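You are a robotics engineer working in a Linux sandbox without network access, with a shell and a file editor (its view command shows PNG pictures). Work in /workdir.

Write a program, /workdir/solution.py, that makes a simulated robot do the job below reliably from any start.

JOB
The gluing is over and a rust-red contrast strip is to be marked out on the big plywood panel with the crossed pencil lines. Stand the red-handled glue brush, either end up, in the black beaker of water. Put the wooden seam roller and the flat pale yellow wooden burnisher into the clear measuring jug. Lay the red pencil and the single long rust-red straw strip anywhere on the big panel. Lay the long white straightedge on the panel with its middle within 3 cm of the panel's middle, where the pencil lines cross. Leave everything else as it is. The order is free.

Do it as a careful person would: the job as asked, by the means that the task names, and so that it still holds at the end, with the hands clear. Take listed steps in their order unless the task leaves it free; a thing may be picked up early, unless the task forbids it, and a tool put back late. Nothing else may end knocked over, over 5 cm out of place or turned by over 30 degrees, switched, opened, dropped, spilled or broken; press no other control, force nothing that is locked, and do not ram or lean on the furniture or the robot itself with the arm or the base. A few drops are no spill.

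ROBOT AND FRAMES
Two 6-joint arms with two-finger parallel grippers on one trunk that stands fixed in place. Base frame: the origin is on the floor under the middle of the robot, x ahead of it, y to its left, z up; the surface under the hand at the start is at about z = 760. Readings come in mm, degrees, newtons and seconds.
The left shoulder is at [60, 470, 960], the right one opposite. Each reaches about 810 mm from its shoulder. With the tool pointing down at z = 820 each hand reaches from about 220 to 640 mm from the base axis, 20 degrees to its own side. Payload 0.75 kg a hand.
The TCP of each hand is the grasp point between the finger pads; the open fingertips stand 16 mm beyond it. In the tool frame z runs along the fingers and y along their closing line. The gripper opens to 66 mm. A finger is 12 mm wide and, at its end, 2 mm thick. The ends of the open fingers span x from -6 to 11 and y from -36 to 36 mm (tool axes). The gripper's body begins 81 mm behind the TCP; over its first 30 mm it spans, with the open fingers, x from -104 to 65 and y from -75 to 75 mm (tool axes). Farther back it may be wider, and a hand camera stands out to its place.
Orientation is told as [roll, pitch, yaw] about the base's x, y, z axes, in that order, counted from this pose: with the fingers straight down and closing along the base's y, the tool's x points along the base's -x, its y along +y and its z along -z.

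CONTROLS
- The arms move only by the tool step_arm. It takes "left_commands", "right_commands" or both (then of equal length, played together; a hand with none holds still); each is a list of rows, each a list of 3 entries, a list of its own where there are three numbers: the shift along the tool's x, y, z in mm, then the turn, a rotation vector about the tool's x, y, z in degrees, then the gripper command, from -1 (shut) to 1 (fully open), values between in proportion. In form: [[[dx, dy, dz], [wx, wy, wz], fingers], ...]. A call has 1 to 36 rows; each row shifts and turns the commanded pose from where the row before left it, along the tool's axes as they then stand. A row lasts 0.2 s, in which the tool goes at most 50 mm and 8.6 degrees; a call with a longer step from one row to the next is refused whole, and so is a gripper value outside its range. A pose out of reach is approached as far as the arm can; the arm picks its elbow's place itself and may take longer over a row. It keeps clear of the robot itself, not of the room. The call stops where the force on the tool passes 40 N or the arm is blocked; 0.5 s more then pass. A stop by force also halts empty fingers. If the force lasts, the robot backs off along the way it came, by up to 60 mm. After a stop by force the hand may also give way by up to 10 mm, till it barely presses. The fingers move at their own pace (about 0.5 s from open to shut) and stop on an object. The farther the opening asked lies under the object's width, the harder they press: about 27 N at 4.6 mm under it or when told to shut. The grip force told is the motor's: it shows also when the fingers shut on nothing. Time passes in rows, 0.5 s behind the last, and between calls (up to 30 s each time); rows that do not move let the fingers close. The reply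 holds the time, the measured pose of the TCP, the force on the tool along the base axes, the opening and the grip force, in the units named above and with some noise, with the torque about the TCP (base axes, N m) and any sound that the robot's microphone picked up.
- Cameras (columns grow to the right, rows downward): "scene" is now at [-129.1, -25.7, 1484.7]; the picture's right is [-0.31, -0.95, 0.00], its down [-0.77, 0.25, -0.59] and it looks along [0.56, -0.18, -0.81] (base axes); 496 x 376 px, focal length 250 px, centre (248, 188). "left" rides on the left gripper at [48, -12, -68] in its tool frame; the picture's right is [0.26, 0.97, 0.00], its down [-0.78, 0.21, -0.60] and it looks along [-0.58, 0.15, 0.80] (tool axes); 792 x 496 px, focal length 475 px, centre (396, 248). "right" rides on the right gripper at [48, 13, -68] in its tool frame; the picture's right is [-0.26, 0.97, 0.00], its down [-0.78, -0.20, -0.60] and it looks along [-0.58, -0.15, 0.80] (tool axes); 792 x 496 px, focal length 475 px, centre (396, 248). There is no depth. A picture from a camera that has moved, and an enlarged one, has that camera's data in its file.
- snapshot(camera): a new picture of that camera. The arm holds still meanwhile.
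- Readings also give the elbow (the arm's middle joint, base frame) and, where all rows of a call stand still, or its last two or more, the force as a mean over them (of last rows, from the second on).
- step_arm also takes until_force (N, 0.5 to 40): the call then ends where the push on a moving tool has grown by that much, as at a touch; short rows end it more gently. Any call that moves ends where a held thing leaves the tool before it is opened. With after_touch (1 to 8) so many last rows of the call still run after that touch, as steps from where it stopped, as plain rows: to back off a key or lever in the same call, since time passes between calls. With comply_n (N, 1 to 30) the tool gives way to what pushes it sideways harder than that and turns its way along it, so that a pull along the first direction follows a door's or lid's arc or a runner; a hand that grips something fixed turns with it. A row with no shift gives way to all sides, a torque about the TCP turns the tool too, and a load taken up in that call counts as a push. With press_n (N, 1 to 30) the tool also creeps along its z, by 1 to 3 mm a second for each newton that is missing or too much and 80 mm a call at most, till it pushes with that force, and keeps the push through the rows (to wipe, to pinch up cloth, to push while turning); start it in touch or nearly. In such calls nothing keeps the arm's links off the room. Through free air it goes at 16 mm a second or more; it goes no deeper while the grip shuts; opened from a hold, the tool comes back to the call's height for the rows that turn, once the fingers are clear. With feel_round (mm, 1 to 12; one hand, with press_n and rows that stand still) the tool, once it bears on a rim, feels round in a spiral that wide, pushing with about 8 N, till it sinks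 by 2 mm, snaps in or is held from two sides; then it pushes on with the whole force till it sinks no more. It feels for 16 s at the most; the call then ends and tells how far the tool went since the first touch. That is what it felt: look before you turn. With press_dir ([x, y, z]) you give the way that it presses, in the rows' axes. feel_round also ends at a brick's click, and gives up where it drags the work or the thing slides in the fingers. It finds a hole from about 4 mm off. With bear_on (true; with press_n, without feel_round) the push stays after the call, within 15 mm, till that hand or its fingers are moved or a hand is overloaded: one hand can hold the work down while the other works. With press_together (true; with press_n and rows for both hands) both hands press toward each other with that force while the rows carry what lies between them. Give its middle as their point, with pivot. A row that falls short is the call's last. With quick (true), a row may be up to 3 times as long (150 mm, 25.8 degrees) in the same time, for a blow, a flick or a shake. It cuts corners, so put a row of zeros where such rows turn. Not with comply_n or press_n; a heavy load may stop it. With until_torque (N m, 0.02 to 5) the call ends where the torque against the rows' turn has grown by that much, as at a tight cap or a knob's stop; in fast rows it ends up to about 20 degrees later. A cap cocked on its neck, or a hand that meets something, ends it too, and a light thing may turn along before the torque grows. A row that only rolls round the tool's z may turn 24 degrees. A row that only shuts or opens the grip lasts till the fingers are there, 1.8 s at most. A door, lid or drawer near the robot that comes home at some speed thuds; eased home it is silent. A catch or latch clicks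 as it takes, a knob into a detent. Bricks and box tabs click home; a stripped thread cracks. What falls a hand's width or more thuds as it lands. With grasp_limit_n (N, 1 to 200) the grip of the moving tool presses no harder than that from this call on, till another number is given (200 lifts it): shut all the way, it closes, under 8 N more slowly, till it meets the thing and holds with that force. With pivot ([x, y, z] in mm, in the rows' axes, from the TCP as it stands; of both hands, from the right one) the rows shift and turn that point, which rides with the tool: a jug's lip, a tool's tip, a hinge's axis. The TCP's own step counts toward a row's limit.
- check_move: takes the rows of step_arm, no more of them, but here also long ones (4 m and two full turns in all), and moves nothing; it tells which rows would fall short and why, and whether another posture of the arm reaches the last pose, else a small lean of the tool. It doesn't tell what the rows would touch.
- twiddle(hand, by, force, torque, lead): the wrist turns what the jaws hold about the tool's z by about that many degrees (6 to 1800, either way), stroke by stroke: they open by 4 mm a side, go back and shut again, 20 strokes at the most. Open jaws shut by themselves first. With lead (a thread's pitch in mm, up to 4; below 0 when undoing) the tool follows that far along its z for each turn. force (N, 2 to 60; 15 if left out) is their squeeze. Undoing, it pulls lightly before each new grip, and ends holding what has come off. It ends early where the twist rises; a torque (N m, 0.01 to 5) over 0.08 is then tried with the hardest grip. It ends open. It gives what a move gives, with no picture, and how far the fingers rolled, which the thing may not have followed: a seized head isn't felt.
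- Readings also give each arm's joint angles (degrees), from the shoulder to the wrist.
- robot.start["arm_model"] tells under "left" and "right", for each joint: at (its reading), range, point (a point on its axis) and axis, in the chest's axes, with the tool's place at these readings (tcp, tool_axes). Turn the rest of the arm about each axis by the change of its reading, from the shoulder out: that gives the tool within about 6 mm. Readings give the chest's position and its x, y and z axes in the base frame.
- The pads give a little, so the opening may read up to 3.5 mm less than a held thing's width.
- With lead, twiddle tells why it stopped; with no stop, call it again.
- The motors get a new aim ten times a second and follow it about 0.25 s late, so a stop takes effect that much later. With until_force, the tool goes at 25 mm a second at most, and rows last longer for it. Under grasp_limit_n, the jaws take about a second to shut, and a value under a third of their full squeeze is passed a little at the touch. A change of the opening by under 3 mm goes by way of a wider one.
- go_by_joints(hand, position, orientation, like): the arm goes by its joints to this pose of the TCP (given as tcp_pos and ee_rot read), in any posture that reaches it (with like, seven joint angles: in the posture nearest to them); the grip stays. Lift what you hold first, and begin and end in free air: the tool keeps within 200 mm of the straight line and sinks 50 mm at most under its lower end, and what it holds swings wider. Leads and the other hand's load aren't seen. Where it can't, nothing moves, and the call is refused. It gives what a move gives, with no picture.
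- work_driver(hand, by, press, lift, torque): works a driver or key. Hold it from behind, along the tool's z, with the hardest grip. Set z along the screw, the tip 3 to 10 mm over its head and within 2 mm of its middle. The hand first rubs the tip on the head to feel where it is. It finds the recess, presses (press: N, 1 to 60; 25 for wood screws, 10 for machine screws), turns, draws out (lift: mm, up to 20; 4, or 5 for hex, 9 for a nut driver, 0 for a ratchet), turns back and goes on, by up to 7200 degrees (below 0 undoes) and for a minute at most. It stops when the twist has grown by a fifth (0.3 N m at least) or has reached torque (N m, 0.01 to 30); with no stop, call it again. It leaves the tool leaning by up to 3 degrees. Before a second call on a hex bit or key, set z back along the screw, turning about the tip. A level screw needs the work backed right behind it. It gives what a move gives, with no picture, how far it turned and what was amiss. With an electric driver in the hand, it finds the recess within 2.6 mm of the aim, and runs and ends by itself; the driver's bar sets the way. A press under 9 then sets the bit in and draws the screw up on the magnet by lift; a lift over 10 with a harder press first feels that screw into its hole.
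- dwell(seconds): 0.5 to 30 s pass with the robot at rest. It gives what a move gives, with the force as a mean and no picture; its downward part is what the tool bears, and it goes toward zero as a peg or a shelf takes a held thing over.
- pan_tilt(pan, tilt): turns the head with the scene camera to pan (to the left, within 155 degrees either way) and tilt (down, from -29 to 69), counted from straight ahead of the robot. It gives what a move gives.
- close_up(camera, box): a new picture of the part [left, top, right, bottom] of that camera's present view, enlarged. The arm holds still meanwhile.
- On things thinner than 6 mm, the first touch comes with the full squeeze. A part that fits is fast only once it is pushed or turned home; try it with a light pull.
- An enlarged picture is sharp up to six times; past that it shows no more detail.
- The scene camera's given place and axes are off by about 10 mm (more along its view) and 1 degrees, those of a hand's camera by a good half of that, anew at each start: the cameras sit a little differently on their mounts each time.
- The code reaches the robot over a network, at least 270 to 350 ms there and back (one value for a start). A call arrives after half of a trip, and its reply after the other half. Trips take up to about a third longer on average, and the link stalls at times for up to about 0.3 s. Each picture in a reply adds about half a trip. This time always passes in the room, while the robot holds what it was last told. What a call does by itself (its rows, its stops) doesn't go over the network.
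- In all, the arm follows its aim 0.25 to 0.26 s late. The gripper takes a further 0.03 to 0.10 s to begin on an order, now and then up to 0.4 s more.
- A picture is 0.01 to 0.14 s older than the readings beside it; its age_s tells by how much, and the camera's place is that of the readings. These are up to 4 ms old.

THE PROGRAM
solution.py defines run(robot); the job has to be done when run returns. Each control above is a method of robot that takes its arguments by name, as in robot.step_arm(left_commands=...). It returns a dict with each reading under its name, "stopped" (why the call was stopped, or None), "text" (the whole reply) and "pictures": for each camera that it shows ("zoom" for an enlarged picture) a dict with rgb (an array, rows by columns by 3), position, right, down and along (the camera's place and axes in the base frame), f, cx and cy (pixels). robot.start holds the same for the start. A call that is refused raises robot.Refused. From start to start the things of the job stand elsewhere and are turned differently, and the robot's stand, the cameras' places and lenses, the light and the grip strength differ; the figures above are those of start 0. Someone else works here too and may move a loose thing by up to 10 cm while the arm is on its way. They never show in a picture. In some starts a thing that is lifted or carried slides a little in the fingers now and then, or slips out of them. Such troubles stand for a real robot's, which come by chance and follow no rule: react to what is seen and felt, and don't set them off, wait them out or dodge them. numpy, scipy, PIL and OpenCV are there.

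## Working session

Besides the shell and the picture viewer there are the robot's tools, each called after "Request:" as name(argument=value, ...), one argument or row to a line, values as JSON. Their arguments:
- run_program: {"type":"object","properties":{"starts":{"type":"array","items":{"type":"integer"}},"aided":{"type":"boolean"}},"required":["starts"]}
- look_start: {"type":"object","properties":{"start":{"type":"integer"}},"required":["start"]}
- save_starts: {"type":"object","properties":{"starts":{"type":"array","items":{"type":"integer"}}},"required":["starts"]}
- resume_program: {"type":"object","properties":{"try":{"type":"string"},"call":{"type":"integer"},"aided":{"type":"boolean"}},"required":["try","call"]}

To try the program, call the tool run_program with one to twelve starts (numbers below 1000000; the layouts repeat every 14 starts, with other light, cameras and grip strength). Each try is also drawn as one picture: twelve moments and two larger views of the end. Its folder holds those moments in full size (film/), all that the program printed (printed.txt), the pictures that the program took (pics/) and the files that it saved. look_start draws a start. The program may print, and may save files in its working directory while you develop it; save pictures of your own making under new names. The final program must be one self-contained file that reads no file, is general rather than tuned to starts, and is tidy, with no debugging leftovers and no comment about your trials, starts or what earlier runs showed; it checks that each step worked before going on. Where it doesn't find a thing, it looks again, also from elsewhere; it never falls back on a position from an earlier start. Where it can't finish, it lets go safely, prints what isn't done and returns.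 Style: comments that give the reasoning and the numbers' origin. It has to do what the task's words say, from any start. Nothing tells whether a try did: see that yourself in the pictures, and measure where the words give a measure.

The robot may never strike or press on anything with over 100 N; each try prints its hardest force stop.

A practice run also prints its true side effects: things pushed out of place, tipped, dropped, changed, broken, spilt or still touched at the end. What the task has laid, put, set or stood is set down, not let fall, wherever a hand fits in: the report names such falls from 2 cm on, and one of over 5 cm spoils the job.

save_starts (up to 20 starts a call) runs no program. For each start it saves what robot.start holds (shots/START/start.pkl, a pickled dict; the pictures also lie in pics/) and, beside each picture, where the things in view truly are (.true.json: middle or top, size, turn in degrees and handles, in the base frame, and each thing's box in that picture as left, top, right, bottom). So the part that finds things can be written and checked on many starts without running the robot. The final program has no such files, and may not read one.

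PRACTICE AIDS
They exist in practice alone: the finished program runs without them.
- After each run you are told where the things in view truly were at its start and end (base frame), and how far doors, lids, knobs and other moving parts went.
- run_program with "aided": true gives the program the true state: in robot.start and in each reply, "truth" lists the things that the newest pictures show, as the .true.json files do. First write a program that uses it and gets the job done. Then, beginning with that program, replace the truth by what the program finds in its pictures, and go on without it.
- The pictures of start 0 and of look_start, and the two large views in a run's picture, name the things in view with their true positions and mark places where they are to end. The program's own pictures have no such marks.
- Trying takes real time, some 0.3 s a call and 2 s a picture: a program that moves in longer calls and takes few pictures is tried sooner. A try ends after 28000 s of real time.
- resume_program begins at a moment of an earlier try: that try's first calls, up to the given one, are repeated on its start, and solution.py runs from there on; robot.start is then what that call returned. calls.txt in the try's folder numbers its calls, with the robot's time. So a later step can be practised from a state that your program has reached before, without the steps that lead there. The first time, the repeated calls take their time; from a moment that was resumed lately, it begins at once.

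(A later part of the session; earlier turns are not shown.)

Request:
run_program(
  starts=[22,25,29,33,35,38,40],
)

```text
start 22: the program ran to its end; ended at 51 s after 32 calls; force stops 0; side effects: none; picture: runs/006_start22/film.png
truly, at the start (base frame, mm): red glue brush middle [452.0, -200.0, 773.0], turned -178.0 degrees; black mixing beaker middle [350.0, -320.0, 803.0], turned 90.0 degrees; wooden seam roller middle [541.0, -144.0, 782.0], turned 90.0 degrees; measuring jug middle [355.0, 90.0, 832.0], turned 180.0 degrees; boxwood burnisher middle [469.0, -103.0, 773.0], turned -3.0 degrees; pencil middle [474.0, -428.0, 764.0], turned 20.0 degrees; pencilled plywood panel middle [549.0, -151.0, 765.0], turned 135.0 degrees; rust stock straw middle [450.0, -480.0, 760.0], its own corners [[590.0, -479.0, 760.0], [310.0, -472.0, 760.0], [310.0, -481.0, 760.0], [590.0, -488.0, 760.0]], 100% lying open; white straightedge middle [529.0, -37.0, 773.0], turned 90.0 degrees; trimmed straw wedge middle [404.0, -217.0, 769.0], its own corners [[478.0, -207.0, 769.0], [329.0, -222.0, 769.0], [330.0, -231.0, 769.0], [478.0, -208.0, 769.0]], 100% lying open; mint nozzle cap middle [350.0, 300.0, 919.0], turned 90.0 degrees; seam roller wheel middle [475.0, -150.0, 784.0], turned to -2.9 degrees (shut 0.0, open 360.0); masking tape roll middle [506.0, 90.0, 814.0], turned -70.0 degrees; straw sliver middle [504.0, 89.0, 787.0], its own corners [[524.0, 56.0, 760.0], [482.0, 118.0, 817.0], [485.0, 120.0, 817.0], [527.0, 58.0, 760.0]], 100% lying open; veneer slip middle [590.0, -360.0, 760.0], turned 145.0 degrees; masking tape roll middle [506.0, 89.0, 778.0], turned 160.0 degrees
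truly, at the end (base frame, mm): red glue brush middle [452.0, -200.0, 773.0], turned -178.0 degrees; black mixing beaker middle [350.0, -320.0, 803.0], turned 90.0 degrees; wooden seam roller middle [541.0, -144.0, 782.0], turned 90.0 degrees; measuring jug middle [355.0, 90.0, 832.0], turned 180.0 degrees; boxwood burnisher middle [469.0, -103.0, 773.0], turned -3.0 degrees; pencil middle [474.0, -428.0, 764.0], turned 20.0 degrees; pencilled plywood panel middle [549.0, -151.0, 765.0], turned 135.0 degrees; rust stock straw middle [450.0, -480.0, 760.0], its own corners [[590.0, -479.0, 760.0], [310.0, -472.0, 760.0], [310.0, -481.0, 760.0], [590.0, -488.0, 760.0]], 100% lying open; white straightedge middle [529.0, -37.0, 773.0], turned 90.0 degrees; mint nozzle cap middle [350.0, 300.0, 919.0], turned 90.0 degrees; trimmed straw wedge middle [404.0, -217.0, 769.0], its own corners [[478.0, -207.0, 769.0], [329.0, -222.0, 769.0], [330.0, -231.0, 769.0], [478.0, -208.0, 769.0]], 100% lying open; small hammer middle [454.0, -605.0, 771.0], turned 28.0 degrees; white glue bottle middle [350.0, 300.0, 833.0], turned 90.0 degrees; seam roller wheel middle [475.0, -150.0, 784.0], turned to -2.9 degrees (shut 0.0, open 360.0); veneer slip middle [618.0, -400.0, 760.0], turned 68.0 degrees; masking tape roll middle [700.0, -460.0, 886.0], turned 70.0 degrees
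truly, parts that move: seam roller wheel turns from 0 (shut) to 360 (open) degrees: -2.9 at the start, -2.9 to -2.9 on the way, -2.9 at the end; press hand wheel turns from 0 (shut) to 2088 (open) degrees: 0 at the start, 0 to 0 on the way, 0 at the end
11 [0.4, 0.5, 0.2, 0.3, 0.8, 1.9, 3.6, 0.8, 0.2, 0.5, 0.2]

start 25: the program ran to its end; ended at 47 s after 31 calls; force stops 0; side effects: none; picture: runs/006_start25/film.png
truly, at the start (base frame, mm): red glue brush middle [561.0, -306.0, 773.0], turned -23.0 degrees; black mixing beaker middle [400.0, -370.0, 803.0], turned 90.0 degrees; wooden seam roller middle [592.0, -193.0, 782.0], turned 90.0 degrees; measuring jug middle [413.0, 108.0, 832.0], turned -4.0 degrees; boxwood burnisher middle [502.0, -169.0, 774.0], turned 90.0 degrees; pencil middle [464.0, -495.0, 764.0], turned 177.0 degrees; pencilled plywood panel middle [599.0, -201.0, 765.0], turned 135.0 degrees; rust stock straw middle [500.0, -530.0, 760.0], its own corners [[640.0, -528.0, 760.0], [360.0, -522.0, 760.0], [360.0, -531.0, 760.0], [640.0, -537.0, 760.0]], 100% lying open; white straightedge middle [572.0, -70.0, 773.0], turned 90.0 degrees; press hand wheel middle [491.0, 535.0, 1016.0], turned to 0.0 degrees (shut 0.0, open 2088.0); press platen middle [485.0, 535.0, 858.0], slid to 0.0 (shut 0.0, open 58.0); mint nozzle cap middle [400.0, 250.0, 919.0], turned 90.0 degrees; white glue bottle middle [400.0, 250.0, 833.0], turned 90.0 degrees; trimmed straw wedge middle [454.0, -267.0, 769.0], its own corners [[528.0, -257.0, 769.0], [379.0, -272.0, 769.0], [380.0, -280.0, 769.0], [528.0, -258.0, 769.0]], 100% lying open; seam roller wheel middle [526.0, -199.0, 784.0], turned to -2.4 degrees (shut 0.0, open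 360.0)
truly, at the end (base frame, mm): red glue brush middle [561.0, -306.0, 773.0], turned -23.0 degrees; black mixing beaker middle [400.0, -370.0, 803.0], turned 90.0 degrees; wooden seam roller middle [592.0, -193.0, 782.0], turned 90.0 degrees; measuring jug middle [413.0, 108.0, 832.0], turned -4.0 degrees; boxwood burnisher middle [502.0, -169.0, 774.0], turned 90.0 degrees; pencil middle [464.0, -495.0, 764.0], turned 177.0 degrees; pencilled plywood panel middle [599.0, -201.0, 765.0], turned 135.0 degrees; rust stock straw middle [500.0, -530.0, 760.0], its own corners [[640.0, -528.0, 760.0], [360.0, -522.0, 760.0], [360.0, -531.0, 760.0], [640.0, -537.0, 760.0]], 100% lying open; white straightedge middle [572.0, -70.0, 773.0], turned 90.0 degrees; press hand wheel middle [491.0, 535.0, 1016.0], turned to 0.0 degrees (shut 0.0, open 2088.0); press platen middle [485.0, 535.0, 858.0], slid to 0.0 (shut 0.0, open 58.0); trimmed straw wedge middle [454.0, -267.0, 769.0], its own corners [[528.0, -257.0, 769.0], [379.0, -272.0, 769.0], [380.0, -280.0, 769.0], [528.0, -258.0, 769.0]], 100% lying open; mint nozzle cap middle [400.0, 250.0, 919.0], turned 90.0 degrees; seam roller wheel middle [526.0, -199.0, 784.0], turned to -2.4 degrees (shut 0.0, open 360.0); small hammer middle [504.0, -655.0, 771.0], turned 28.0 degrees; white glue bottle middle [400.0, 250.0, 833.0], turned 90.0 degrees
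truly, parts that move: press hand wheel turns from 0 (shut) to 2088 (open) degrees: 0 at the start, 0 to 0 on the way, 0 at the end; press platen slides from 0 (shut) to 58 (open) mm: 0 at the start, 0 to 0 on the way, 0 at the end; seam roller wheel turns from 0 (shut) to 360 (open) degrees: -2.4 at the start, -2.4 to -2.4 on the way, -2.4 at the end
11 [0.4, 0.3, 0.2, 0.3, 0.9, 1.1, 1.3, 0.4, 1.1, 0.4]

start 29: the program ran to its end; ended at 51 s after 32 calls; force stops 0; side effects: none; picture: runs/006_start29/film.png
truly, at the start (base frame, mm): red glue brush middle [563.0, -331.0, 773.0], turned 96.0 degrees; black mixing beaker middle [400.0, -370.0, 803.0], turned 90.0 degrees; wooden seam roller middle [591.0, -194.0, 782.0], turned 90.0 degrees; measuring jug middle [405.0, 40.0, 832.0], turned 180.0 degrees; boxwood burnisher middle [610.0, -133.0, 773.0], turned 167.0 degrees; pencil middle [497.0, -516.0, 764.0], turned -17.0 degrees; pencilled plywood panel middle [599.0, -201.0, 765.0], turned 135.0 degrees; rust stock straw middle [500.0, -530.0, 761.0], its own corners [[640.0, -529.0, 762.0], [360.0, -521.0, 760.0], [360.0, -530.0, 760.0], [640.0, -538.0, 762.0]], 100% lying open; white straightedge middle [572.0, -70.0, 773.0], turned 90.0 degrees; mint nozzle cap middle [400.0, 250.0, 919.0], turned 90.0 degrees; white glue bottle middle [400.0, 250.0, 833.0], turned 90.0 degrees; masking tape roll middle [556.0, 40.0, 814.0], turned -70.0 degrees; masking tape roll middle [556.0, 39.0, 778.0], turned 160.0 degrees; trimmed straw wedge middle [454.0, -267.0, 769.0], its own corners [[528.0, -257.0, 769.0], [379.0, -272.0, 769.0], [380.0, -281.0, 769.0], [528.0, -258.0, 769.0]], 100% lying open; straw sliver middle [575.0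, 46.0, 761.0], its own corners [[587.0, 24.0, 760.0], [569.0, 70.0, 760.0], [564.0, 68.0, 760.0], [581.0, 22.0, 760.0]], 100% lying open; seam roller wheel middle [525.0, -200.0, 784.0], turned to -2.9 degrees (shut 0.0, open 360.0)
truly, at the end (base frame, mm): red glue brush middle [563.0, -331.0, 773.0], turned 96.0 degrees; black mixing beaker middle [400.0, -370.0, 803.0], turned 90.0 degrees; wooden seam roller middle [591.0, -194.0, 782.0], turned 90.0 degrees; measuring jug middle [405.0, 40.0, 832.0], turned 180.0 degrees; boxwood burnisher middle [610.0, -133.0, 773.0], turned 167.0 degrees; pencil middle [497.0, -516.0, 764.0], turned -17.0 degrees; pencilled plywood panel middle [599.0, -201.0, 765.0], turned 135.0 degrees; rust stock straw middle [500.0, -530.0, 761.0], its own corners [[640.0, -529.0, 762.0], [360.0, -521.0, 760.0], [360.0, -530.0, 760.0], [640.0, -538.0, 762.0]], 100% lying open; white straightedge middle [572.0, -70.0, 773.0], turned 90.0 degrees; trimmed straw wedge middle [454.0, -267.0, 769.0], its own corners [[528.0, -257.0, 769.0], [379.0, -272.0, 769.0], [380.0, -281.0, 769.0], [528.0, -258.0, 769.0]], 100% lying open; mint nozzle cap middle [400.0, 250.0, 919.0], turned 90.0 degrees; seam roller wheel middle [525.0, -200.0, 784.0], turned to -2.9 degrees (shut 0.0, open 360.0); white glue bottle middle [400.0, 250.0, 833.0], turned 90.0 degrees; small hammer middle [504.0, -655.0, 771.0], turned 28.0 degrees; press hand wheel middle [491.0, 535.0, 1016.0], turned to 0.0 degrees (shut 0.0, open 2088.0); veneer glue spreader middle [686.0, -378.0, 762.0], turned 82.0 degrees
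truly, parts that move: seam roller wheel turns from 0 (shut) to 360 (open) degrees: -2.9 at the start, -2.9 to -2.9 on the way, -2.9 at the end; press hand wheel turns from 0 (shut) to 2088 (open) degrees: 0 at the start, 0 to 0 on the way, 0 at the end
11 [0.3, 0.2, 0.2, 0.3, 0.6, 0.7, 0.6, 0.9, 0.4, 1.5, 0.4]

start 33: the program ran to its end; ended at 49 s after 31 calls; force stops 0; side effects: none; picture: runs/006_start33/film.png
truly, at the start (base frame, mm): red glue brush middle [483.0, -300.0, 773.0], turned -6.0 degrees; black mixing beaker middle [350.0, -370.0, 803.0], turned 90.0 degrees; wooden seam roller middle [541.0, -194.0, 782.0], turned 90.0 degrees; measuring jug middle [355.0, 40.0, 832.0], turned -180.0 degrees; boxwood burnisher middle [343.0, -157.0, 764.0], turned -148.0 degrees; pencil middle [504.0, -515.0, 764.0], turned -10.0 degrees; pencilled plywood panel middle [549.0, -201.0, 765.0], turned 135.0 degrees; rust stock straw middle [450.0, -530.0, 761.0], its own corners [[590.0, -529.0, 760.0], [310.0, -522.0, 760.0], [310.0, -531.0, 760.0], [590.0, -538.0, 760.0]], 100% lying open; white straightedge middle [467.0, -62.0, 771.0], turned 90.0 degrees; press hand wheel middle [441.0, 535.0, 1016.0], turned to 0.0 degrees (shut 0.0, open 2088.0); press platen middle [435.0, 535.0, 858.0], slid to 0.0 (shut 0.0, open 58.0); mint nozzle cap middle [350.0, 250.0, 919.0], turned 90.0 degrees; white glue bottle middle [350.0, 250.0, 833.0], turned 90.0 degrees; masking tape roll middle [700.0, -510.0, 886.0], turned 70.0 degrees; veneer slip middle [590.0, -410.0, 760.0], turned 145.0 degrees; long teal straw middle [727.0, -500.0, 884.0], its own corners [[673.0, -492.0, 760.0], [794.0, -517.0, 1001.0], [795.0, -509.0, 1001.0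], [674.0, -484.0, 761.0]], 82% lying open
truly, at the end (base frame, mm): red glue brush middle [483.0, -300.0, 773.0], turned -6.0 degrees; black mixing beaker middle [350.0, -370.0, 803.0], turned 90.0 degrees; wooden seam roller middle [541.0, -194.0, 782.0], turned 90.0 degrees; measuring jug middle [355.0, 40.0, 832.0], turned -180.0 degrees; boxwood burnisher middle [343.0, -157.0, 764.0], turned -148.0 degrees; pencil middle [504.0, -515.0, 764.0], turned -10.0 degrees; pencilled plywood panel middle [549.0, -201.0, 765.0], turned 135.0 degrees; rust stock straw middle [450.0, -530.0, 761.0], its own corners [[590.0, -529.0, 760.0], [310.0, -522.0, 760.0], [310.0, -531.0, 760.0], [590.0, -538.0, 760.0]], 100% lying open; white straightedge middle [467.0, -62.0, 771.0], turned 90.0 degrees; press hand wheel middle [441.0, 535.0, 1016.0], turned to 0.0 degrees (shut 0.0, open 2088.0); press platen middle [435.0, 535.0, 858.0], slid to 0.0 (shut 0.0, open 58.0); trimmed straw wedge middle [404.0, -267.0, 769.0], its own corners [[478.0, -257.0, 769.0], [329.0, -272.0, 769.0], [330.0, -280.0, 769.0], [478.0, -258.0, 769.0]], 100% lying open; mint nozzle cap middle [350.0, 250.0, 919.0], turned 90.0 degrees; seam roller wheel middle [475.0, -200.0, 784.0], turned to -2.3 degrees (shut 0.0, open 360.0); white glue bottle middle [350.0, 250.0, 833.0], turned 90.0 degrees; veneer slip middle [590.0, -410.0, 760.0], turned 145.0 degrees
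truly, parts that move: press hand wheel turns from 0 (shut) to 2088 (open) degrees: 0 at the start, 0 to 0 on the way, 0 at the end; press platen slides from 0 (shut) to 58 (open) mm: 0 at the start, 0 to 0 on the way, 0 at the end; seam roller wheel turns from 0 (shut) to 360 (open) degrees: -2.3 at the start, -2.3 to -2.3 on the way, -2.3 at the end
11 [0.3, 0.3, 0.2, 0.3, 0.5, 0.5, 1.0, 0.6, 0.3, 0.6, 0.3]

start 35: the program ran to its end; ended at 49 s after 31 calls; force stops 0; side effects: none; picture: runs/006_start35/film.png
truly, at the start (base frame, mm): red glue brush middle [496.0, -388.0, 764.0], turned 162.0 degrees; black mixing beaker middle [350.0, -320.0, 803.0], turned 90.0 degrees; wooden seam roller middle [541.0, -144.0, 782.0], turned 90.0 degrees; measuring jug middle [355.0, 90.0, 832.0], turned 180.0 degrees; boxwood burnisher middle [342.0, -83.0, 769.0], turned 125.0 degrees; pencil middle [400.0, -482.0, 764.0], turned -9.0 degrees; pencilled plywood panel middle [549.0, -151.0, 765.0], turned 135.0 degrees; rust stock straw middle [450.0, -480.0, 760.0], its own corners [[590.0, -478.0, 760.0], [310.0, -474.0, 760.0], [310.0, -483.0, 760.0], [590.0, -487.0, 760.0]], 100% lying open; white straightedge middle [532.0, -11.0, 773.0], turned 90.0 degrees; press hand wheel middle [441.0, 585.0, 1016.0], turned to 0.0 degrees (shut 0.0, open 2088.0); mint nozzle cap middle [350.0, 300.0, 919.0], turned 90.0 degrees; press platen middle [435.0, 585.0, 858.0], slid to 0.0 (shut 0.0, open 58.0); white glue bottle middle [350.0, 300.0, 833.0], turned 90.0 degrees; trimmed straw wedge middle [404.0, -217.0, 769.0], its own corners [[478.0, -207.0, 769.0], [329.0, -222.0, 769.0], [330.0, -231.0, 769.0], [478.0, -208.0, 769.0]], 100%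 lying open; small hammer middle [454.0, -605.0, 771.0], turned 28.0 degrees; seam roller wheel middle [475.0, -150.0, 784.0], turned to -2.9 degrees (shut 0.0, open 360.0)
truly, at the end (base frame, mm): red glue brush middle [496.0, -388.0, 764.0], turned 162.0 degrees; black mixing beaker middle [350.0, -320.0, 803.0], turned 90.0 degrees; wooden seam roller middle [541.0, -144.0, 782.0], turned 90.0 degrees; measuring jug middle [355.0, 90.0, 832.0], turned 180.0 degrees; boxwood burnisher middle [342.0, -83.0, 769.0], turned 125.0 degrees; pencil middle [400.0, -482.0, 764.0], turned -9.0 degrees; pencilled plywood panel middle [549.0, -151.0, 765.0], turned 135.0 degrees; rust stock straw middle [450.0, -480.0, 760.0], its own corners [[590.0, -478.0, 760.0], [310.0, -474.0, 760.0], [310.0, -483.0, 760.0], [590.0, -487.0, 760.0]], 100% lying open; white straightedge middle [532.0, -11.0, 773.0], turned 90.0 degrees; press hand wheel middle [441.0, 585.0, 1016.0], turned to 0.0 degrees (shut 0.0, open 2088.0); mint nozzle cap middle [350.0, 300.0, 919.0], turned 90.0 degrees; press platen middle [435.0, 585.0, 858.0], slid to 0.0 (shut 0.0, open 58.0); trimmed straw wedge middle [404.0, -217.0, 769.0], its own corners [[478.0, -207.0, 769.0], [329.0, -222.0, 769.0], [330.0, -231.0, 769.0], [478.0, -208.0, 769.0]], 100% lying open; white glue bottle middle [350.0, 300.0, 833.0], turned 90.0 degrees; small hammer middle [454.0, -605.0, 771.0], turned 28.0 degrees; veneer slip middle [590.0, -360.0, 760.0], turned 145.0 degrees
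truly, parts that move: press hand wheel turns from 0 (shut) to 2088 (open) degrees: 0 at the start, 0 to 0 on the way, 0 at the end; press platen slides from 0 (shut) to 58 (open) mm: 0 at the start, 0 to 0 on the way, 0 at the end; seam roller wheel turns from 0 (shut) to 360 (open) degrees: -2.9 at the start, -2.9 to -2.9 on the way, -2.9 at the end
11 [0.4, 0.4, 0.3, 0.4, 0.7, 1.4, 1.3, 0.3, 0.4, 0.4, 0.5]

start 38: the program ran to its end; ended at 47 s after 31 calls; force stops 0; side effects: none; picture: runs/006_start38/film.png
truly, at the start (base frame, mm): red glue brush middle [557.0, -322.0, 773.0], turned -10.0 degrees; black mixing beaker middle [400.0, -370.0, 803.0], turned 90.0 degrees; wooden seam roller middle [592.0, -193.0, 782.0], turned 90.0 degrees; measuring jug middle [405.0, 40.0, 832.0], turned 180.0 degrees; boxwood burnisher middle [502.0, -170.0, 774.0], turned 90.0 degrees; pencil middle [507.0, -493.0, 764.0], turned 149.0 degrees; pencilled plywood panel middle [599.0, -201.0, 765.0], turned 135.0 degrees; rust stock straw middle [500.0, -530.0, 761.0], its own corners [[640.0, -529.0, 762.0], [360.0, -522.0, 760.0], [360.0, -531.0, 760.0], [640.0, -538.0, 762.0]], 100% lying open; white straightedge middle [572.0, -70.0, 773.0], turned 90.0 degrees; press hand wheel middle [491.0, 535.0, 1016.0], turned to 0.0 degrees (shut 0.0, open 2088.0); mint nozzle cap middle [400.0, 250.0, 919.0], turned 90.0 degrees; press platen middle [485.0, 535.0, 858.0], slid to 0.0 (shut 0.0, open 58.0); trimmed straw wedge middle [454.0, -267.0, 769.0], its own corners [[528.0, -257.0, 769.0], [379.0, -272.0, 769.0], [380.0, -281.0, 769.0], [528.0, -258.0, 769.0]], 100% lying open; white glue bottle middle [400.0, 250.0, 833.0], turned 90.0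 degrees; seam roller wheel middle [526.0, -199.0, 784.0], turned to -2.4 degrees (shut 0.0, open 360.0)
truly, at the end (base frame, mm): red glue brush middle [557.0, -322.0, 773.0], turned -10.0 degrees; black mixing beaker middle [400.0, -370.0, 803.0], turned 90.0 degrees; wooden seam roller middle [592.0, -193.0, 782.0], turned 90.0 degrees; measuring jug middle [405.0, 40.0, 832.0], turned 180.0 degrees; boxwood burnisher middle [502.0, -170.0, 774.0], turned 90.0 degrees; pencil middle [507.0, -493.0, 764.0], turned 149.0 degrees; pencilled plywood panel middle [599.0, -201.0, 765.0], turned 135.0 degrees; rust stock straw middle [500.0, -530.0, 761.0], its own corners [[640.0, -529.0, 762.0], [360.0, -522.0, 760.0], [360.0, -531.0, 760.0], [640.0, -538.0, 762.0]], 100% lying open; white straightedge middle [572.0, -70.0, 773.0], turned 90.0 degrees; press hand wheel middle [491.0, 535.0, 1016.0], turned to 0.0 degrees (shut 0.0, open 2088.0); mint nozzle cap middle [400.0, 250.0, 919.0], turned 90.0 degrees; press platen middle [485.0, 535.0, 858.0], slid to 0.0 (shut 0.0, open 58.0); seam roller wheel middle [526.0, -199.0, 784.0], turned to -2.4 degrees (shut 0.0, open 360.0); small hammer middle [504.0, -655.0, 771.0], turned 28.0 degrees; white glue bottle middle [400.0, 250.0, 833.0], turned 90.0 degrees; veneer glue spreader middle [686.0, -378.0, 762.0], turned 82.0 degrees
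truly, parts that move: press hand wheel turns from 0 (shut) to 2088 (open) degrees: 0 at the start, 0 to 0 on the way, 0 at the end; press platen slides from 0 (shut) to 58 (open) mm: 0 at the start, 0 to 0 on the way, 0 at the end; seam roller wheel turns from 0 (shut) to 360 (open) degrees: -2.4 at the start, -2.4 to -2.4 on the way, -2.4 at the end
11 [0.3, 0.3, 0.2, 0.3, 0.6, 1.0, 1.2, 2.0, 0.4, 1.0, 0.3]

start 40: the program ran to its end; ended at 52 s after 32 calls; force stops 0; side effects: none; picture: runs/006_start40/film.png
truly, at the start (base frame, mm): red glue brush middle [540.0, -229.0, 773.0], turned -23.0 degrees; black mixing beaker middle [350.0, -320.0, 803.0], turned 90.0 degrees; wooden seam roller middle [541.0, -144.0, 782.0], turned 90.0 degrees; measuring jug middle [355.0, 90.0, 832.0], turned 180.0 degrees; boxwood burnisher middle [360.0, -148.0, 772.0], turned 141.0 degrees; pencil middle [365.0, -469.0, 764.0], turned 5.0 degrees; pencilled plywood panel middle [549.0, -151.0, 765.0], turned 135.0 degrees; rust stock straw middle [450.0, -480.0, 761.0], its own corners [[590.0, -479.0, 760.0], [310.0, -472.0, 760.0], [310.0, -481.0, 760.0], [590.0, -488.0, 760.0]], 100% lying open; white straightedge middle [611.0, -67.0, 773.0], turned 90.0 degrees; mint nozzle cap middle [350.0, 300.0, 919.0], turned 90.0 degrees; trimmed straw wedge middle [404.0, -217.0, 769.0], its own corners [[478.0, -207.0, 769.0], [329.0, -222.0, 769.0], [330.0, -231.0, 769.0], [478.0, -208.0, 769.0]], 100% lying open; masking tape roll middle [506.0, 90.0, 814.0], turned -70.0 degrees; straw sliver middle [504.0, 89.0, 787.0], its own corners [[524.0, 56.0, 760.0], [482.0, 118.0, 817.0], [485.0, 120.0, 817.0], [527.0, 58.0, 760.0]], 100% lying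 open; seam roller wheel middle [475.0, -150.0, 784.0], turned to -2.9 degrees (shut 0.0, open 360.0); masking tape roll middle [506.0, 89.0, 778.0], turned 160.0 degrees; white glue bottle middle [350.0, 300.0, 833.0], turned 90.0 degrees
truly, at the end (base frame, mm): red glue brush middle [540.0, -229.0, 773.0], turned -23.0 degrees; black mixing beaker middle [350.0, -320.0, 803.0], turned 90.0 degrees; wooden seam roller middle [541.0, -144.0, 782.0], turned 90.0 degrees; measuring jug middle [355.0, 90.0, 832.0], turned 180.0 degrees; boxwood burnisher middle [360.0, -148.0, 772.0], turned 141.0 degrees; pencil middle [365.0, -469.0, 764.0], turned 5.0 degrees; pencilled plywood panel middle [549.0, -151.0, 765.0], turned 135.0 degrees; rust stock straw middle [450.0, -480.0, 761.0], its own corners [[590.0, -479.0, 760.0], [310.0, -472.0, 760.0], [310.0, -481.0, 760.0], [590.0, -488.0, 760.0]], 100% lying open; white straightedge middle [611.0, -67.0, 773.0], turned 90.0 degrees; mint nozzle cap middle [350.0, 300.0, 919.0], turned 90.0 degrees; trimmed straw wedge middle [404.0, -217.0, 769.0], its own corners [[478.0, -207.0, 769.0], [329.0, -222.0, 769.0], [330.0, -231.0, 769.0], [478.0, -208.0, 769.0]], 100% lying open; small hammer middle [454.0, -605.0, 771.0], turned 28.0 degrees; white glue bottle middle [350.0, 300.0, 833.0], turned 90.0 degrees; seam roller wheel middle [475.0, -150.0, 784.0], turned to -2.9 degrees (shut 0.0, open 360.0); masking tape roll middle [700.0, -460.0, 886.0], turned 70.0 degrees; veneer glue spreader middle [636.0, -328.0, 762.0], turned 82.0 degrees
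truly, parts that move: seam roller wheel turns from 0 (shut) to 360 (open) degrees: -2.9 at the start, -2.9 to -2.9 on the way, -2.9 at the end; press hand wheel turns from 0 (shut) to 2088 (open) degrees: 0 at the start, 0 to 0 on the way, 0 at the end
11 [0.5, 0.4, 0.2, 0.2, 0.4, 0.7, 0.7, 0.4, 0.4, 0.7, 0.4]
```

```bash
cd /workdir && ls -la . src dev && cat src/a_base.py
```

```text
.:
total 40
drwxr-xr-x  9 agent agent 4096 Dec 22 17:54 .
drwxr-xr-x 22 root  root  4096 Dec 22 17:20 ..
drwxr-xr-x  3 agent agent 4096 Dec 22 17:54 dev
drwxr-xr-x  2 agent agent 4096 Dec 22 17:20 pics
drwxr-xr-x 16 agent agent 4096 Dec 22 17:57 runs
drwxr-xr-x 22 agent agent 4096 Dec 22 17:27 shots
-rw-r--r--  1 agent agent  434 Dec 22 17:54 solution.py
drwxr-xr-x  2 agent agent 4096 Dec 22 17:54 src
drwxr-xr-x  3 agent agent 4096 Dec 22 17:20 start0
drwxr-xr-x  2 agent agent 4096 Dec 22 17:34 view

dev:
total 444
drwxr-xr-x 3 agent agent  4096 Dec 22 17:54 .
drwxr-xr-x 9 agent agent  4096 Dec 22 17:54 ..
drwxr-xr-x 2 agent agent  4096 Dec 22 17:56 __pycache__
-rw-r--r-- 1 agent agent  1903 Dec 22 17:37 kin.py
-rw-r--r-- 1 agent agent   654 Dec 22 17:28 mont.py
-rw-r--r-- 1 agent agent   580 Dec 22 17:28 mount.py
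-rw-r--r-- 1 agent agent  1608 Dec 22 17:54 rec.py
-rw-r--r-- 1 agent agent 91803 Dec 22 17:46 reg0.pkl
-rw-r--r-- 1 agent agent 92734 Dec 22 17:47 reg1.pkl
-rw-r--r-- 1 agent agent 93186 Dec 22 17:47 reg12.pkl
-rw-r--r-- 1 agent agent 91751 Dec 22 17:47 reg3.pkl
-rw-r--r-- 1 agent agent   677 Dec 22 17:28 summ.py
-rw-r--r-- 1 agent agent    47 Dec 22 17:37 t0.py
-rw-r--r-- 1 agent agent   565 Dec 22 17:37 t1.py
-rw-r--r-- 1 agent agent   888 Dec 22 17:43 t2.py
-rw-r--r-- 1 agent agent   447 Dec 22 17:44 t3.py
-rw-r--r-- 1 agent agent  4130 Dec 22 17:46 t4.py
-rw-r--r-- 1 agent agent  2036 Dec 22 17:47 t5.py
-rw-r--r-- 1 agent agent   999 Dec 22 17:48 t6.py
-rw-r--r-- 1 agent agent   390 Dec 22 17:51 t7.py
-rw-r--r-- 1 agent agent  4687 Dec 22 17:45 vis.py

src:
total 40
drwxr-xr-x 2 agent agent  4096 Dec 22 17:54 .
drwxr-xr-x 9 agent agent  4096 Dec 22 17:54 ..
-rw-r--r-- 1 agent agent  6090 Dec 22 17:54 a_base.py
-rw-r--r-- 1 agent agent  8317 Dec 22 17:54 b_arm.py
-rw-r--r-- 1 agent agent 10305 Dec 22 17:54 c_map.py
"""Clears the gluing tools away and sets the panel up for marking out.

The right arm does all the work. The scene camera gives a top-down map of the bench, scaled
and levelled on the panel. The hand camera, matched against that map, gives the arm's joint
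errors, so that the fingers can be put where the map says. Each thing is then looked for
afresh, picked, carried, set down and checked, until a last look finds nothing left to do.

Units are mm and degrees. Places are in the map's frame, which is the base frame to within
the scene camera's error.
"""
import cv2
import numpy as np
from scipy import ndimage
from scipy.optimize import least_squares, minimize
from scipy.spatial.transform import Rotation

TABLE = 760.0                  # bench top, as given
PANEL = TABLE + 9.0            # top of the 9 mm plywood
PANEL_HALF = (200.0, 125.0)    # the panel measures 400 x 250
UP = np.array([0.0, 0.0, 1.0])


class Setback(Exception):
    """A step did not work out; the thing is looked for and tried again."""


# ---------------------------------------------------------------- geometry

def rot(axis, deg):
    c, s = np.cos(np.radians(deg)), np.sin(np.radians(deg))
    if axis == 'x':
        return np.array([[1, 0, 0], [0, c, -s], [0, s, c]])
    if axis == 'y':
        return np.array([[c, 0, s], [0, 1, 0], [-s, 0, c]])
    return np.array([[c, -s, 0], [s, c, 0], [0, 0, 1]])


def turn(vector):
    """Rotation matrix of a rotation vector in degrees."""
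    return cv2.Rodrigues(np.radians(np.asarray(vector, float)))[0]


def turn_of(R):
    return np.degrees(Rotation.from_matrix(R).as_rotvec())


def unit(deg):
    return np.stack([np.cos(np.radians(deg)), np.sin(np.radians(deg))], -1)


def bearing(v):
    return np.degrees(np.arctan2(v[1], v[0]))


def wrap(deg, period=360):
    return (deg + period / 2) % period - period / 2


def length(v):
    return np.linalg.norm(v, axis=-1)


def at_height(xy, z):
    xy = np.asarray(xy, float)
    return np.concatenate([xy, np.broadcast_to(z, xy.shape[:-1])[..., None]], -1)


TOOL_DOWN = np.diag([-1.0, 1.0, -1.0])     # tool axes at orientation [0, 0, 0]


def pointing(heading, lean=0.0, toward=0.0):
    """Fingers down, hand camera looking to `heading`, then the tips swung by `lean` to `toward`."""
    return rot('z', toward) @ rot('y', -lean) @ rot('z', heading - toward) @ TOOL_DOWN


# ---------------------------------------------------------------- cameras and maps

class View:
    """One picture with its pinhole camera."""

    def __init__(self, picture, place=None, axes=None):
        self.picture = picture
        self.rgb = picture['rgb']
        self.f = picture['f']
        self.centre = np.array([picture['cx'], picture['cy']]) - 0.5
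        self.place = np.array(picture['position'], float) if place is None else place
        if axes is None:
            told = np.array([picture['right'], picture['down'], picture['along']]).T
            axes = Rotation.from_matrix(told).as_matrix()
        self.axes = axes
        self.clear = None          # pixels that the robot's own fingers do not hide

    def pixel(self, points):
        d = (np.asarray(points, float) - self.place) @ self.axes
        return self.centre + self.f * d[..., :2] / np.maximum(d[..., 2:], 1e-3)

    def ray(self, pixels):
        u = (np.asarray(pixels, float) - self.centre) / self.f
        return np.concatenate([u, np.ones_like(u[..., :1])], -1) @ self.axes.T

    def margin(self, pixels):
        """How many pixels inside the picture; not above 0 where outside or hidden."""
        h, w = self.rgb.shape[:2]
        u, v = pixels[..., 0], pixels[..., 1]
        inside = np.minimum(np.minimum(u, w - 1 - u), np.minimum(v, h - 1 - v))
        if self.clear is not None:
            inside = inside * self.clear[v.clip(0, h - 1).astype(int), u.clip(0, w - 1).astype(int)]
        return inside


def along_ray(origin, direction, z):
    return origin + direction * ((z - origin[2]) / direction[..., 2])[..., None]


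def sample(image, pixels):
    """Bilinear values at an array of pixels with at least two leading axes."""
    flat = np.clip(pixels, -9, 9999).astype(np.float32).reshape(len(pixels), -1, 2)
    values = cv2.remap(image, flat, None, cv2.INTER_LINEAR, borderMode=cv2.BORDER_REPLICATE)
    return values.reshape(pixels.shape[:-1] + image.shape[2:])


def blur(image, sigma):
    return cv2.GaussianBlur(image.astype(np.float32), (0, 0), sigma)


def grow(mask, radius):
    size = 2 * int(round(radius)) + 1
    return cv2.dilate(mask.astype(np.uint8), cv2.getStructuringElement(cv2.MORPH_ELLIPSE, (size, size))) > 0


class Grid:
    """A top-down raster: columns run along x, rows along y."""

    def __init__(self, low, high, step):
        self.low, self.step = np.array(low, float), step
        nx, ny = np.ceil((np.array(high) - self.low) / step).astype(int)
        self.shape = (ny, nx)
        self.xy = np.stack(np.meshgrid(np.arange(nx), np.arange(ny)), -1) * step + self.low

    def cell(self, points):
        return (np.asarray(points)[..., :2] - self.low) / self.step

    def place(self, cells):
        return np.asarray(cells) * self.step + self.low

    def read(self, raster, points):
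        c = np.rint(self.cell(points)).astype(int)
        return raster[c[..., 1].clip(0, self.shape[0] - 1), c[..., 0].clip(0, self.shape[1] - 1)]

    def drape(self, views, z, images=None):
        """The views (or images made of them) projected on the plane z and blended; and where seen."""
        total, weight = 0.0, np.zeros(self.shape, np.float32)
        points = at_height(self.xy, z)
        for view, image in zip(views, images or [v.rgb for v in views]):
            pixels = view.pixel(points)
            w = np.clip(view.margin(pixels) - 1, 0, None).astype(np.float32) ** 2
            total = total + sample(image, pixels).reshape(self.shape + (-1,)) * w[..., None]
            weight += w
        return total / np.maximum(weight, 1e-6)[..., None], weight > 0


# What the right arm can work on, with room around it.
BENCH_LOW, BENCH_HIGH = (200, -780), (900, 280)
```

```bash
cd /workdir && cat src/b_arm.py
```

```text
# ---------------------------------------------------------------- the right arm

# Links, from robot.start["arm_model"]: upper arm 300 long with a 60 offset, forearm 300, hand 200.
SHOULDER = np.array([60.0, -470.0, 960.0])
UPPER_ARM = np.array([60.0, 0.0, 300.0])
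FOREARM, HAND = 300.0, 200.0
WRIST_TO_TOOL = np.array([[0.0, 0, 1], [0, 1, 0], [-1, 0, 0]])
# The joints' ranges less a margin; the elbow and the wrist are also kept from straightening,
# where the joints would have to race to follow a Cartesian row.
LOWEST = np.array([-60, -60, 27, -150, 14, -166.0])
HIGHEST = np.array([120, 64, 165, 150, 120, 166.0])
# Friction makes each joint rest behind its command by about LAG, and its weight makes it sag.
LAG = np.array([0.15, 0.95, 0.55, 0.2, 0.3, 0.25])
SAG = np.array([0.0, 0.5, 0.2, 0.0, 0.0, 0.0])
FULL_OPENING = 66.0
TIP = 16.0                     # the fingertips stand this far beyond the TCP
PARKED = (np.array([300.0, -530, 1080]), pointing(0))     # clear of the scene camera's view


def forward(q):
    """TCP, tool axes, elbow and wrist for six joint angles."""
    upper = rot('z', q[0]) @ rot('y', q[1])
    elbow = SHOULDER + upper @ UPPER_ARM
    fore = upper @ rot('y', q[2] - 90)
    wrist = elbow + FOREARM * fore[:, 0]
    hand = fore @ rot('x', q[3]) @ rot('y', q[4]) @ rot('x', q[5])
    return wrist + HAND * hand[:, 0], hand @ WRIST_TO_TOOL, elbow, wrist


def inverse(p, R):
    """Joint angles with the elbow up and the wrist bent down; stretched out if p is too far."""
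    w = p - HAND * R[:, 2] - SHOULDER
    upper = length(UPPER_ARM)
    d = np.clip(length(w), 50, upper + FOREARM - 0.01)
    offset = np.degrees(np.arctan2(UPPER_ARM[0], UPPER_ARM[2]))
    at_shoulder = np.degrees(np.arccos((upper ** 2 + d * d - FOREARM ** 2) / (2 * upper * d)))
    at_elbow = np.degrees(np.arccos((upper ** 2 + FOREARM ** 2 - d * d) / (2 * upper * FOREARM)))
    q = [bearing(w), 90 - bearing([length(w[:2]), w[2]]) - at_shoulder - offset, 180 - at_elbow + offset]
    M = (rot('z', q[0]) @ rot('y', q[1] + q[2] - 90)).T @ R @ WRIST_TO_TOOL.T
    wrist = [np.arctan2(M[1, 0], -M[2, 0]), np.arccos(np.clip(M[0, 0], -1, 1)), np.arctan2(M[0, 1], M[0, 2])]
    return np.r_[q, np.degrees(wrist)]


def leeway(q):
    """Degrees to the nearest joint limit; below 0 if one is passed."""
    return min((q - LOWEST).min(), (HIGHEST - q).min())


def told_pose(reply, hand):
    R = Rotation.from_euler('xyz', reply[hand + '_ee_rot'], degrees=True).as_matrix() @ TOOL_DOWN
    return np.array(reply[hand + '_tcp_pos'], float), R


def rows_between(start, end, fingers, mm=45.0, deg=8.0):
    """step_arm rows along the straight line from one pose to another."""
    (p, R), (p_end, R_end) = start, end
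    w = turn_of(R.T @ R_end)
    n = int(max(1, np.ceil(length(p_end - p) / mm), np.ceil(length(w) / deg)))
    return [[((R @ turn(w * i / n)).T @ (p_end - p) / n).tolist(), (w / n).tolist(), fingers]
            for i in range(n)]


class Arm:
    """The right arm: where it truly is, and moves that make up for its friction."""

    # The error model: six joint offsets, shift and turn of the hand camera on its mount, shift
    # and turn of the arm's base in the map. These are the sizes expected of them.
    SPREAD = np.r_[[3.0] * 6, [6.0] * 3, [0.7] * 3, [15.0] * 3, [0.4, 0.4, 1.0]]

    def __init__(self, robot):
        self.robot = robot
        self.errors = np.zeros(18)
        self.fingers = 1.0
        self.note(robot.start)
        p, R = told_pose(robot.start, 'right')
        camera = View(robot.start['pictures']['right'])
        self.mount = (R.T @ (camera.place - p), R.T @ camera.axes)
        self.resume()

    def note(self, reply):
        self.q = inverse(*told_pose(reply, 'right'))
        self.opening = reply['right_opening']
        self.force = np.array(reply['right_ft_force'])

    def resume(self):
        """At the start and after a stop the command stands where the arm is."""
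        self.command = self.q.copy()
        self.sense = np.zeros(6)

    def true_pose(self, q, errors=None):
        e = self.errors if errors is None else errors
        p, R = forward(q + e[:6])[:2]
        base = turn(e[15:])
        return SHOULDER + e[12:15] + base @ (p - SHOULDER), base @ R

    def joints(self, p, R):
        """The readings at which the tool truly has this pose."""
        base = turn(self.errors[15:]).T
        return inverse(SHOULDER + base @ (p - SHOULDER - self.errors[12:15]), base @ R) - self.errors[:6]

    @property
    def pose(self):
        return self.true_pose(self.q)

    def camera_pose(self, q, errors=None):
        e = self.errors if errors is None else errors
        p, R = self.true_pose(q, e)
        return p + R @ (self.mount[0] + e[6:9]), R @ turn(e[9:12]) @ self.mount[1]

    def view(self, shot):
        """A shot of the hand camera, placed by the error model, with the fingers masked out."""
        picture, q, opening = shot
        view = View(picture, *self.camera_pose(q))
        p, R = self.true_pose(q)
        clear = np.ones(view.rgb.shape[:2], np.uint8)
        slack = 2 if self.errors.any() else 9       # the mount's error, until it is known
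        for side in (-1, 1):
            corners = [(2.5 + x * (half + slack), side * (opening / 2 + y), z)
                       for z, half, thick in ((TIP + slack, 6, 3), (-40, 24, 34))
                       for x in (-1, 1) for y in (-slack, thick + slack)]
            outline = cv2.convexHull(view.pixel(p + np.array(corners) @ R.T).clip(-9999, 9999).astype(np.int32))
            cv2.fillConvexPoly(clear, outline, 0)
        view.clear = clear
        return view

    def shoot(self):
        """A hand picture, with the joint angles that go with the camera place told in it."""
        picture = self.robot.snapshot(camera='right')['pictures']['right']
        told = View(picture)
        R = told.axes @ self.mount[1].T
        return picture, inverse(told.place - R @ self.mount[0], R), self.opening

    def play(self, rows, **options):
        for first in range(0, len(rows), 36):
            reply = self.robot.step_arm(right_commands=rows[first:first + 36], **options)
            self.note(reply)
            if reply['stopped']:
                self.resume()
                raise Setback('the arm was stopped: %s' % reply['stopped'])

    def follow(self, path, rest=1):
        """Through these joint angles, one a row, each command led by the joint's lag."""
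        rows, last = [], self.q
        for q in path:
            # A joint takes up its lag the other way over 0.3 degrees, so that noise does not.
            self.sense = np.clip(self.sense + (q - last) / 0.3, -1, 1)
            command = q + LAG * self.sense - SAG
            rows += rows_between(forward(self.command)[:2], forward(command)[:2], self.fingers)
            self.command, last = command, q
        self.play(rows + [[[0, 0, 0], [0, 0, 0], self.fingers]] * rest)

    def swing_path(self, start, end, mm=32.0):
        """Joint-linear steps short enough for one row each."""
        (p, R), (p_end, R_end) = forward(start)[:2], forward(end)[:2]
        n = int(max(1, np.ceil(np.abs(end - start).max() / 6.5), np.ceil(length(p_end - p) / mm),
                    np.ceil(length(turn_of(R.T @ R_end)) / 7)))
        return [start + (end - start) * i / n for i in range(1, n + 1)]

    def line_path(self, start, end, mm):
        (p, R), (p_end, R_end) = start, end
        w = turn_of(R.T @ R_end)
        n = int(max(1, np.ceil(length(p_end - p) / mm), np.ceil(length(w) / 4)))
        return [self.joints(p + (p_end - p) * i / n, R @ turn(w * i / n)) for i in range(1, n + 1)]

    def swing(self, p, R):
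        self.follow(self.swing_path(self.q, self.joints(p, R)))

    def grip(self, opening, rows=2):
        self.fingers = float(np.clip(2 * opening / FULL_OPENING - 1, -1, 1))
        self.play([[[0, 0, 0], [0, 0, 0], self.fingers]] * rows)


def withdraw_left_hand(robot):
    """The left hand has no part in the job; if it hangs over the work it goes back to its side."""
    p, R = told_pose(robot.start, 'left')
    if p[1] < 350:
        # Near its own base and high, where nothing on the bench reaches.
        rows = rows_between((p, R), (np.array([200.0, 300, 1130]), R), 1.0, mm=25)
        robot.step_arm(left_commands=rows)
```

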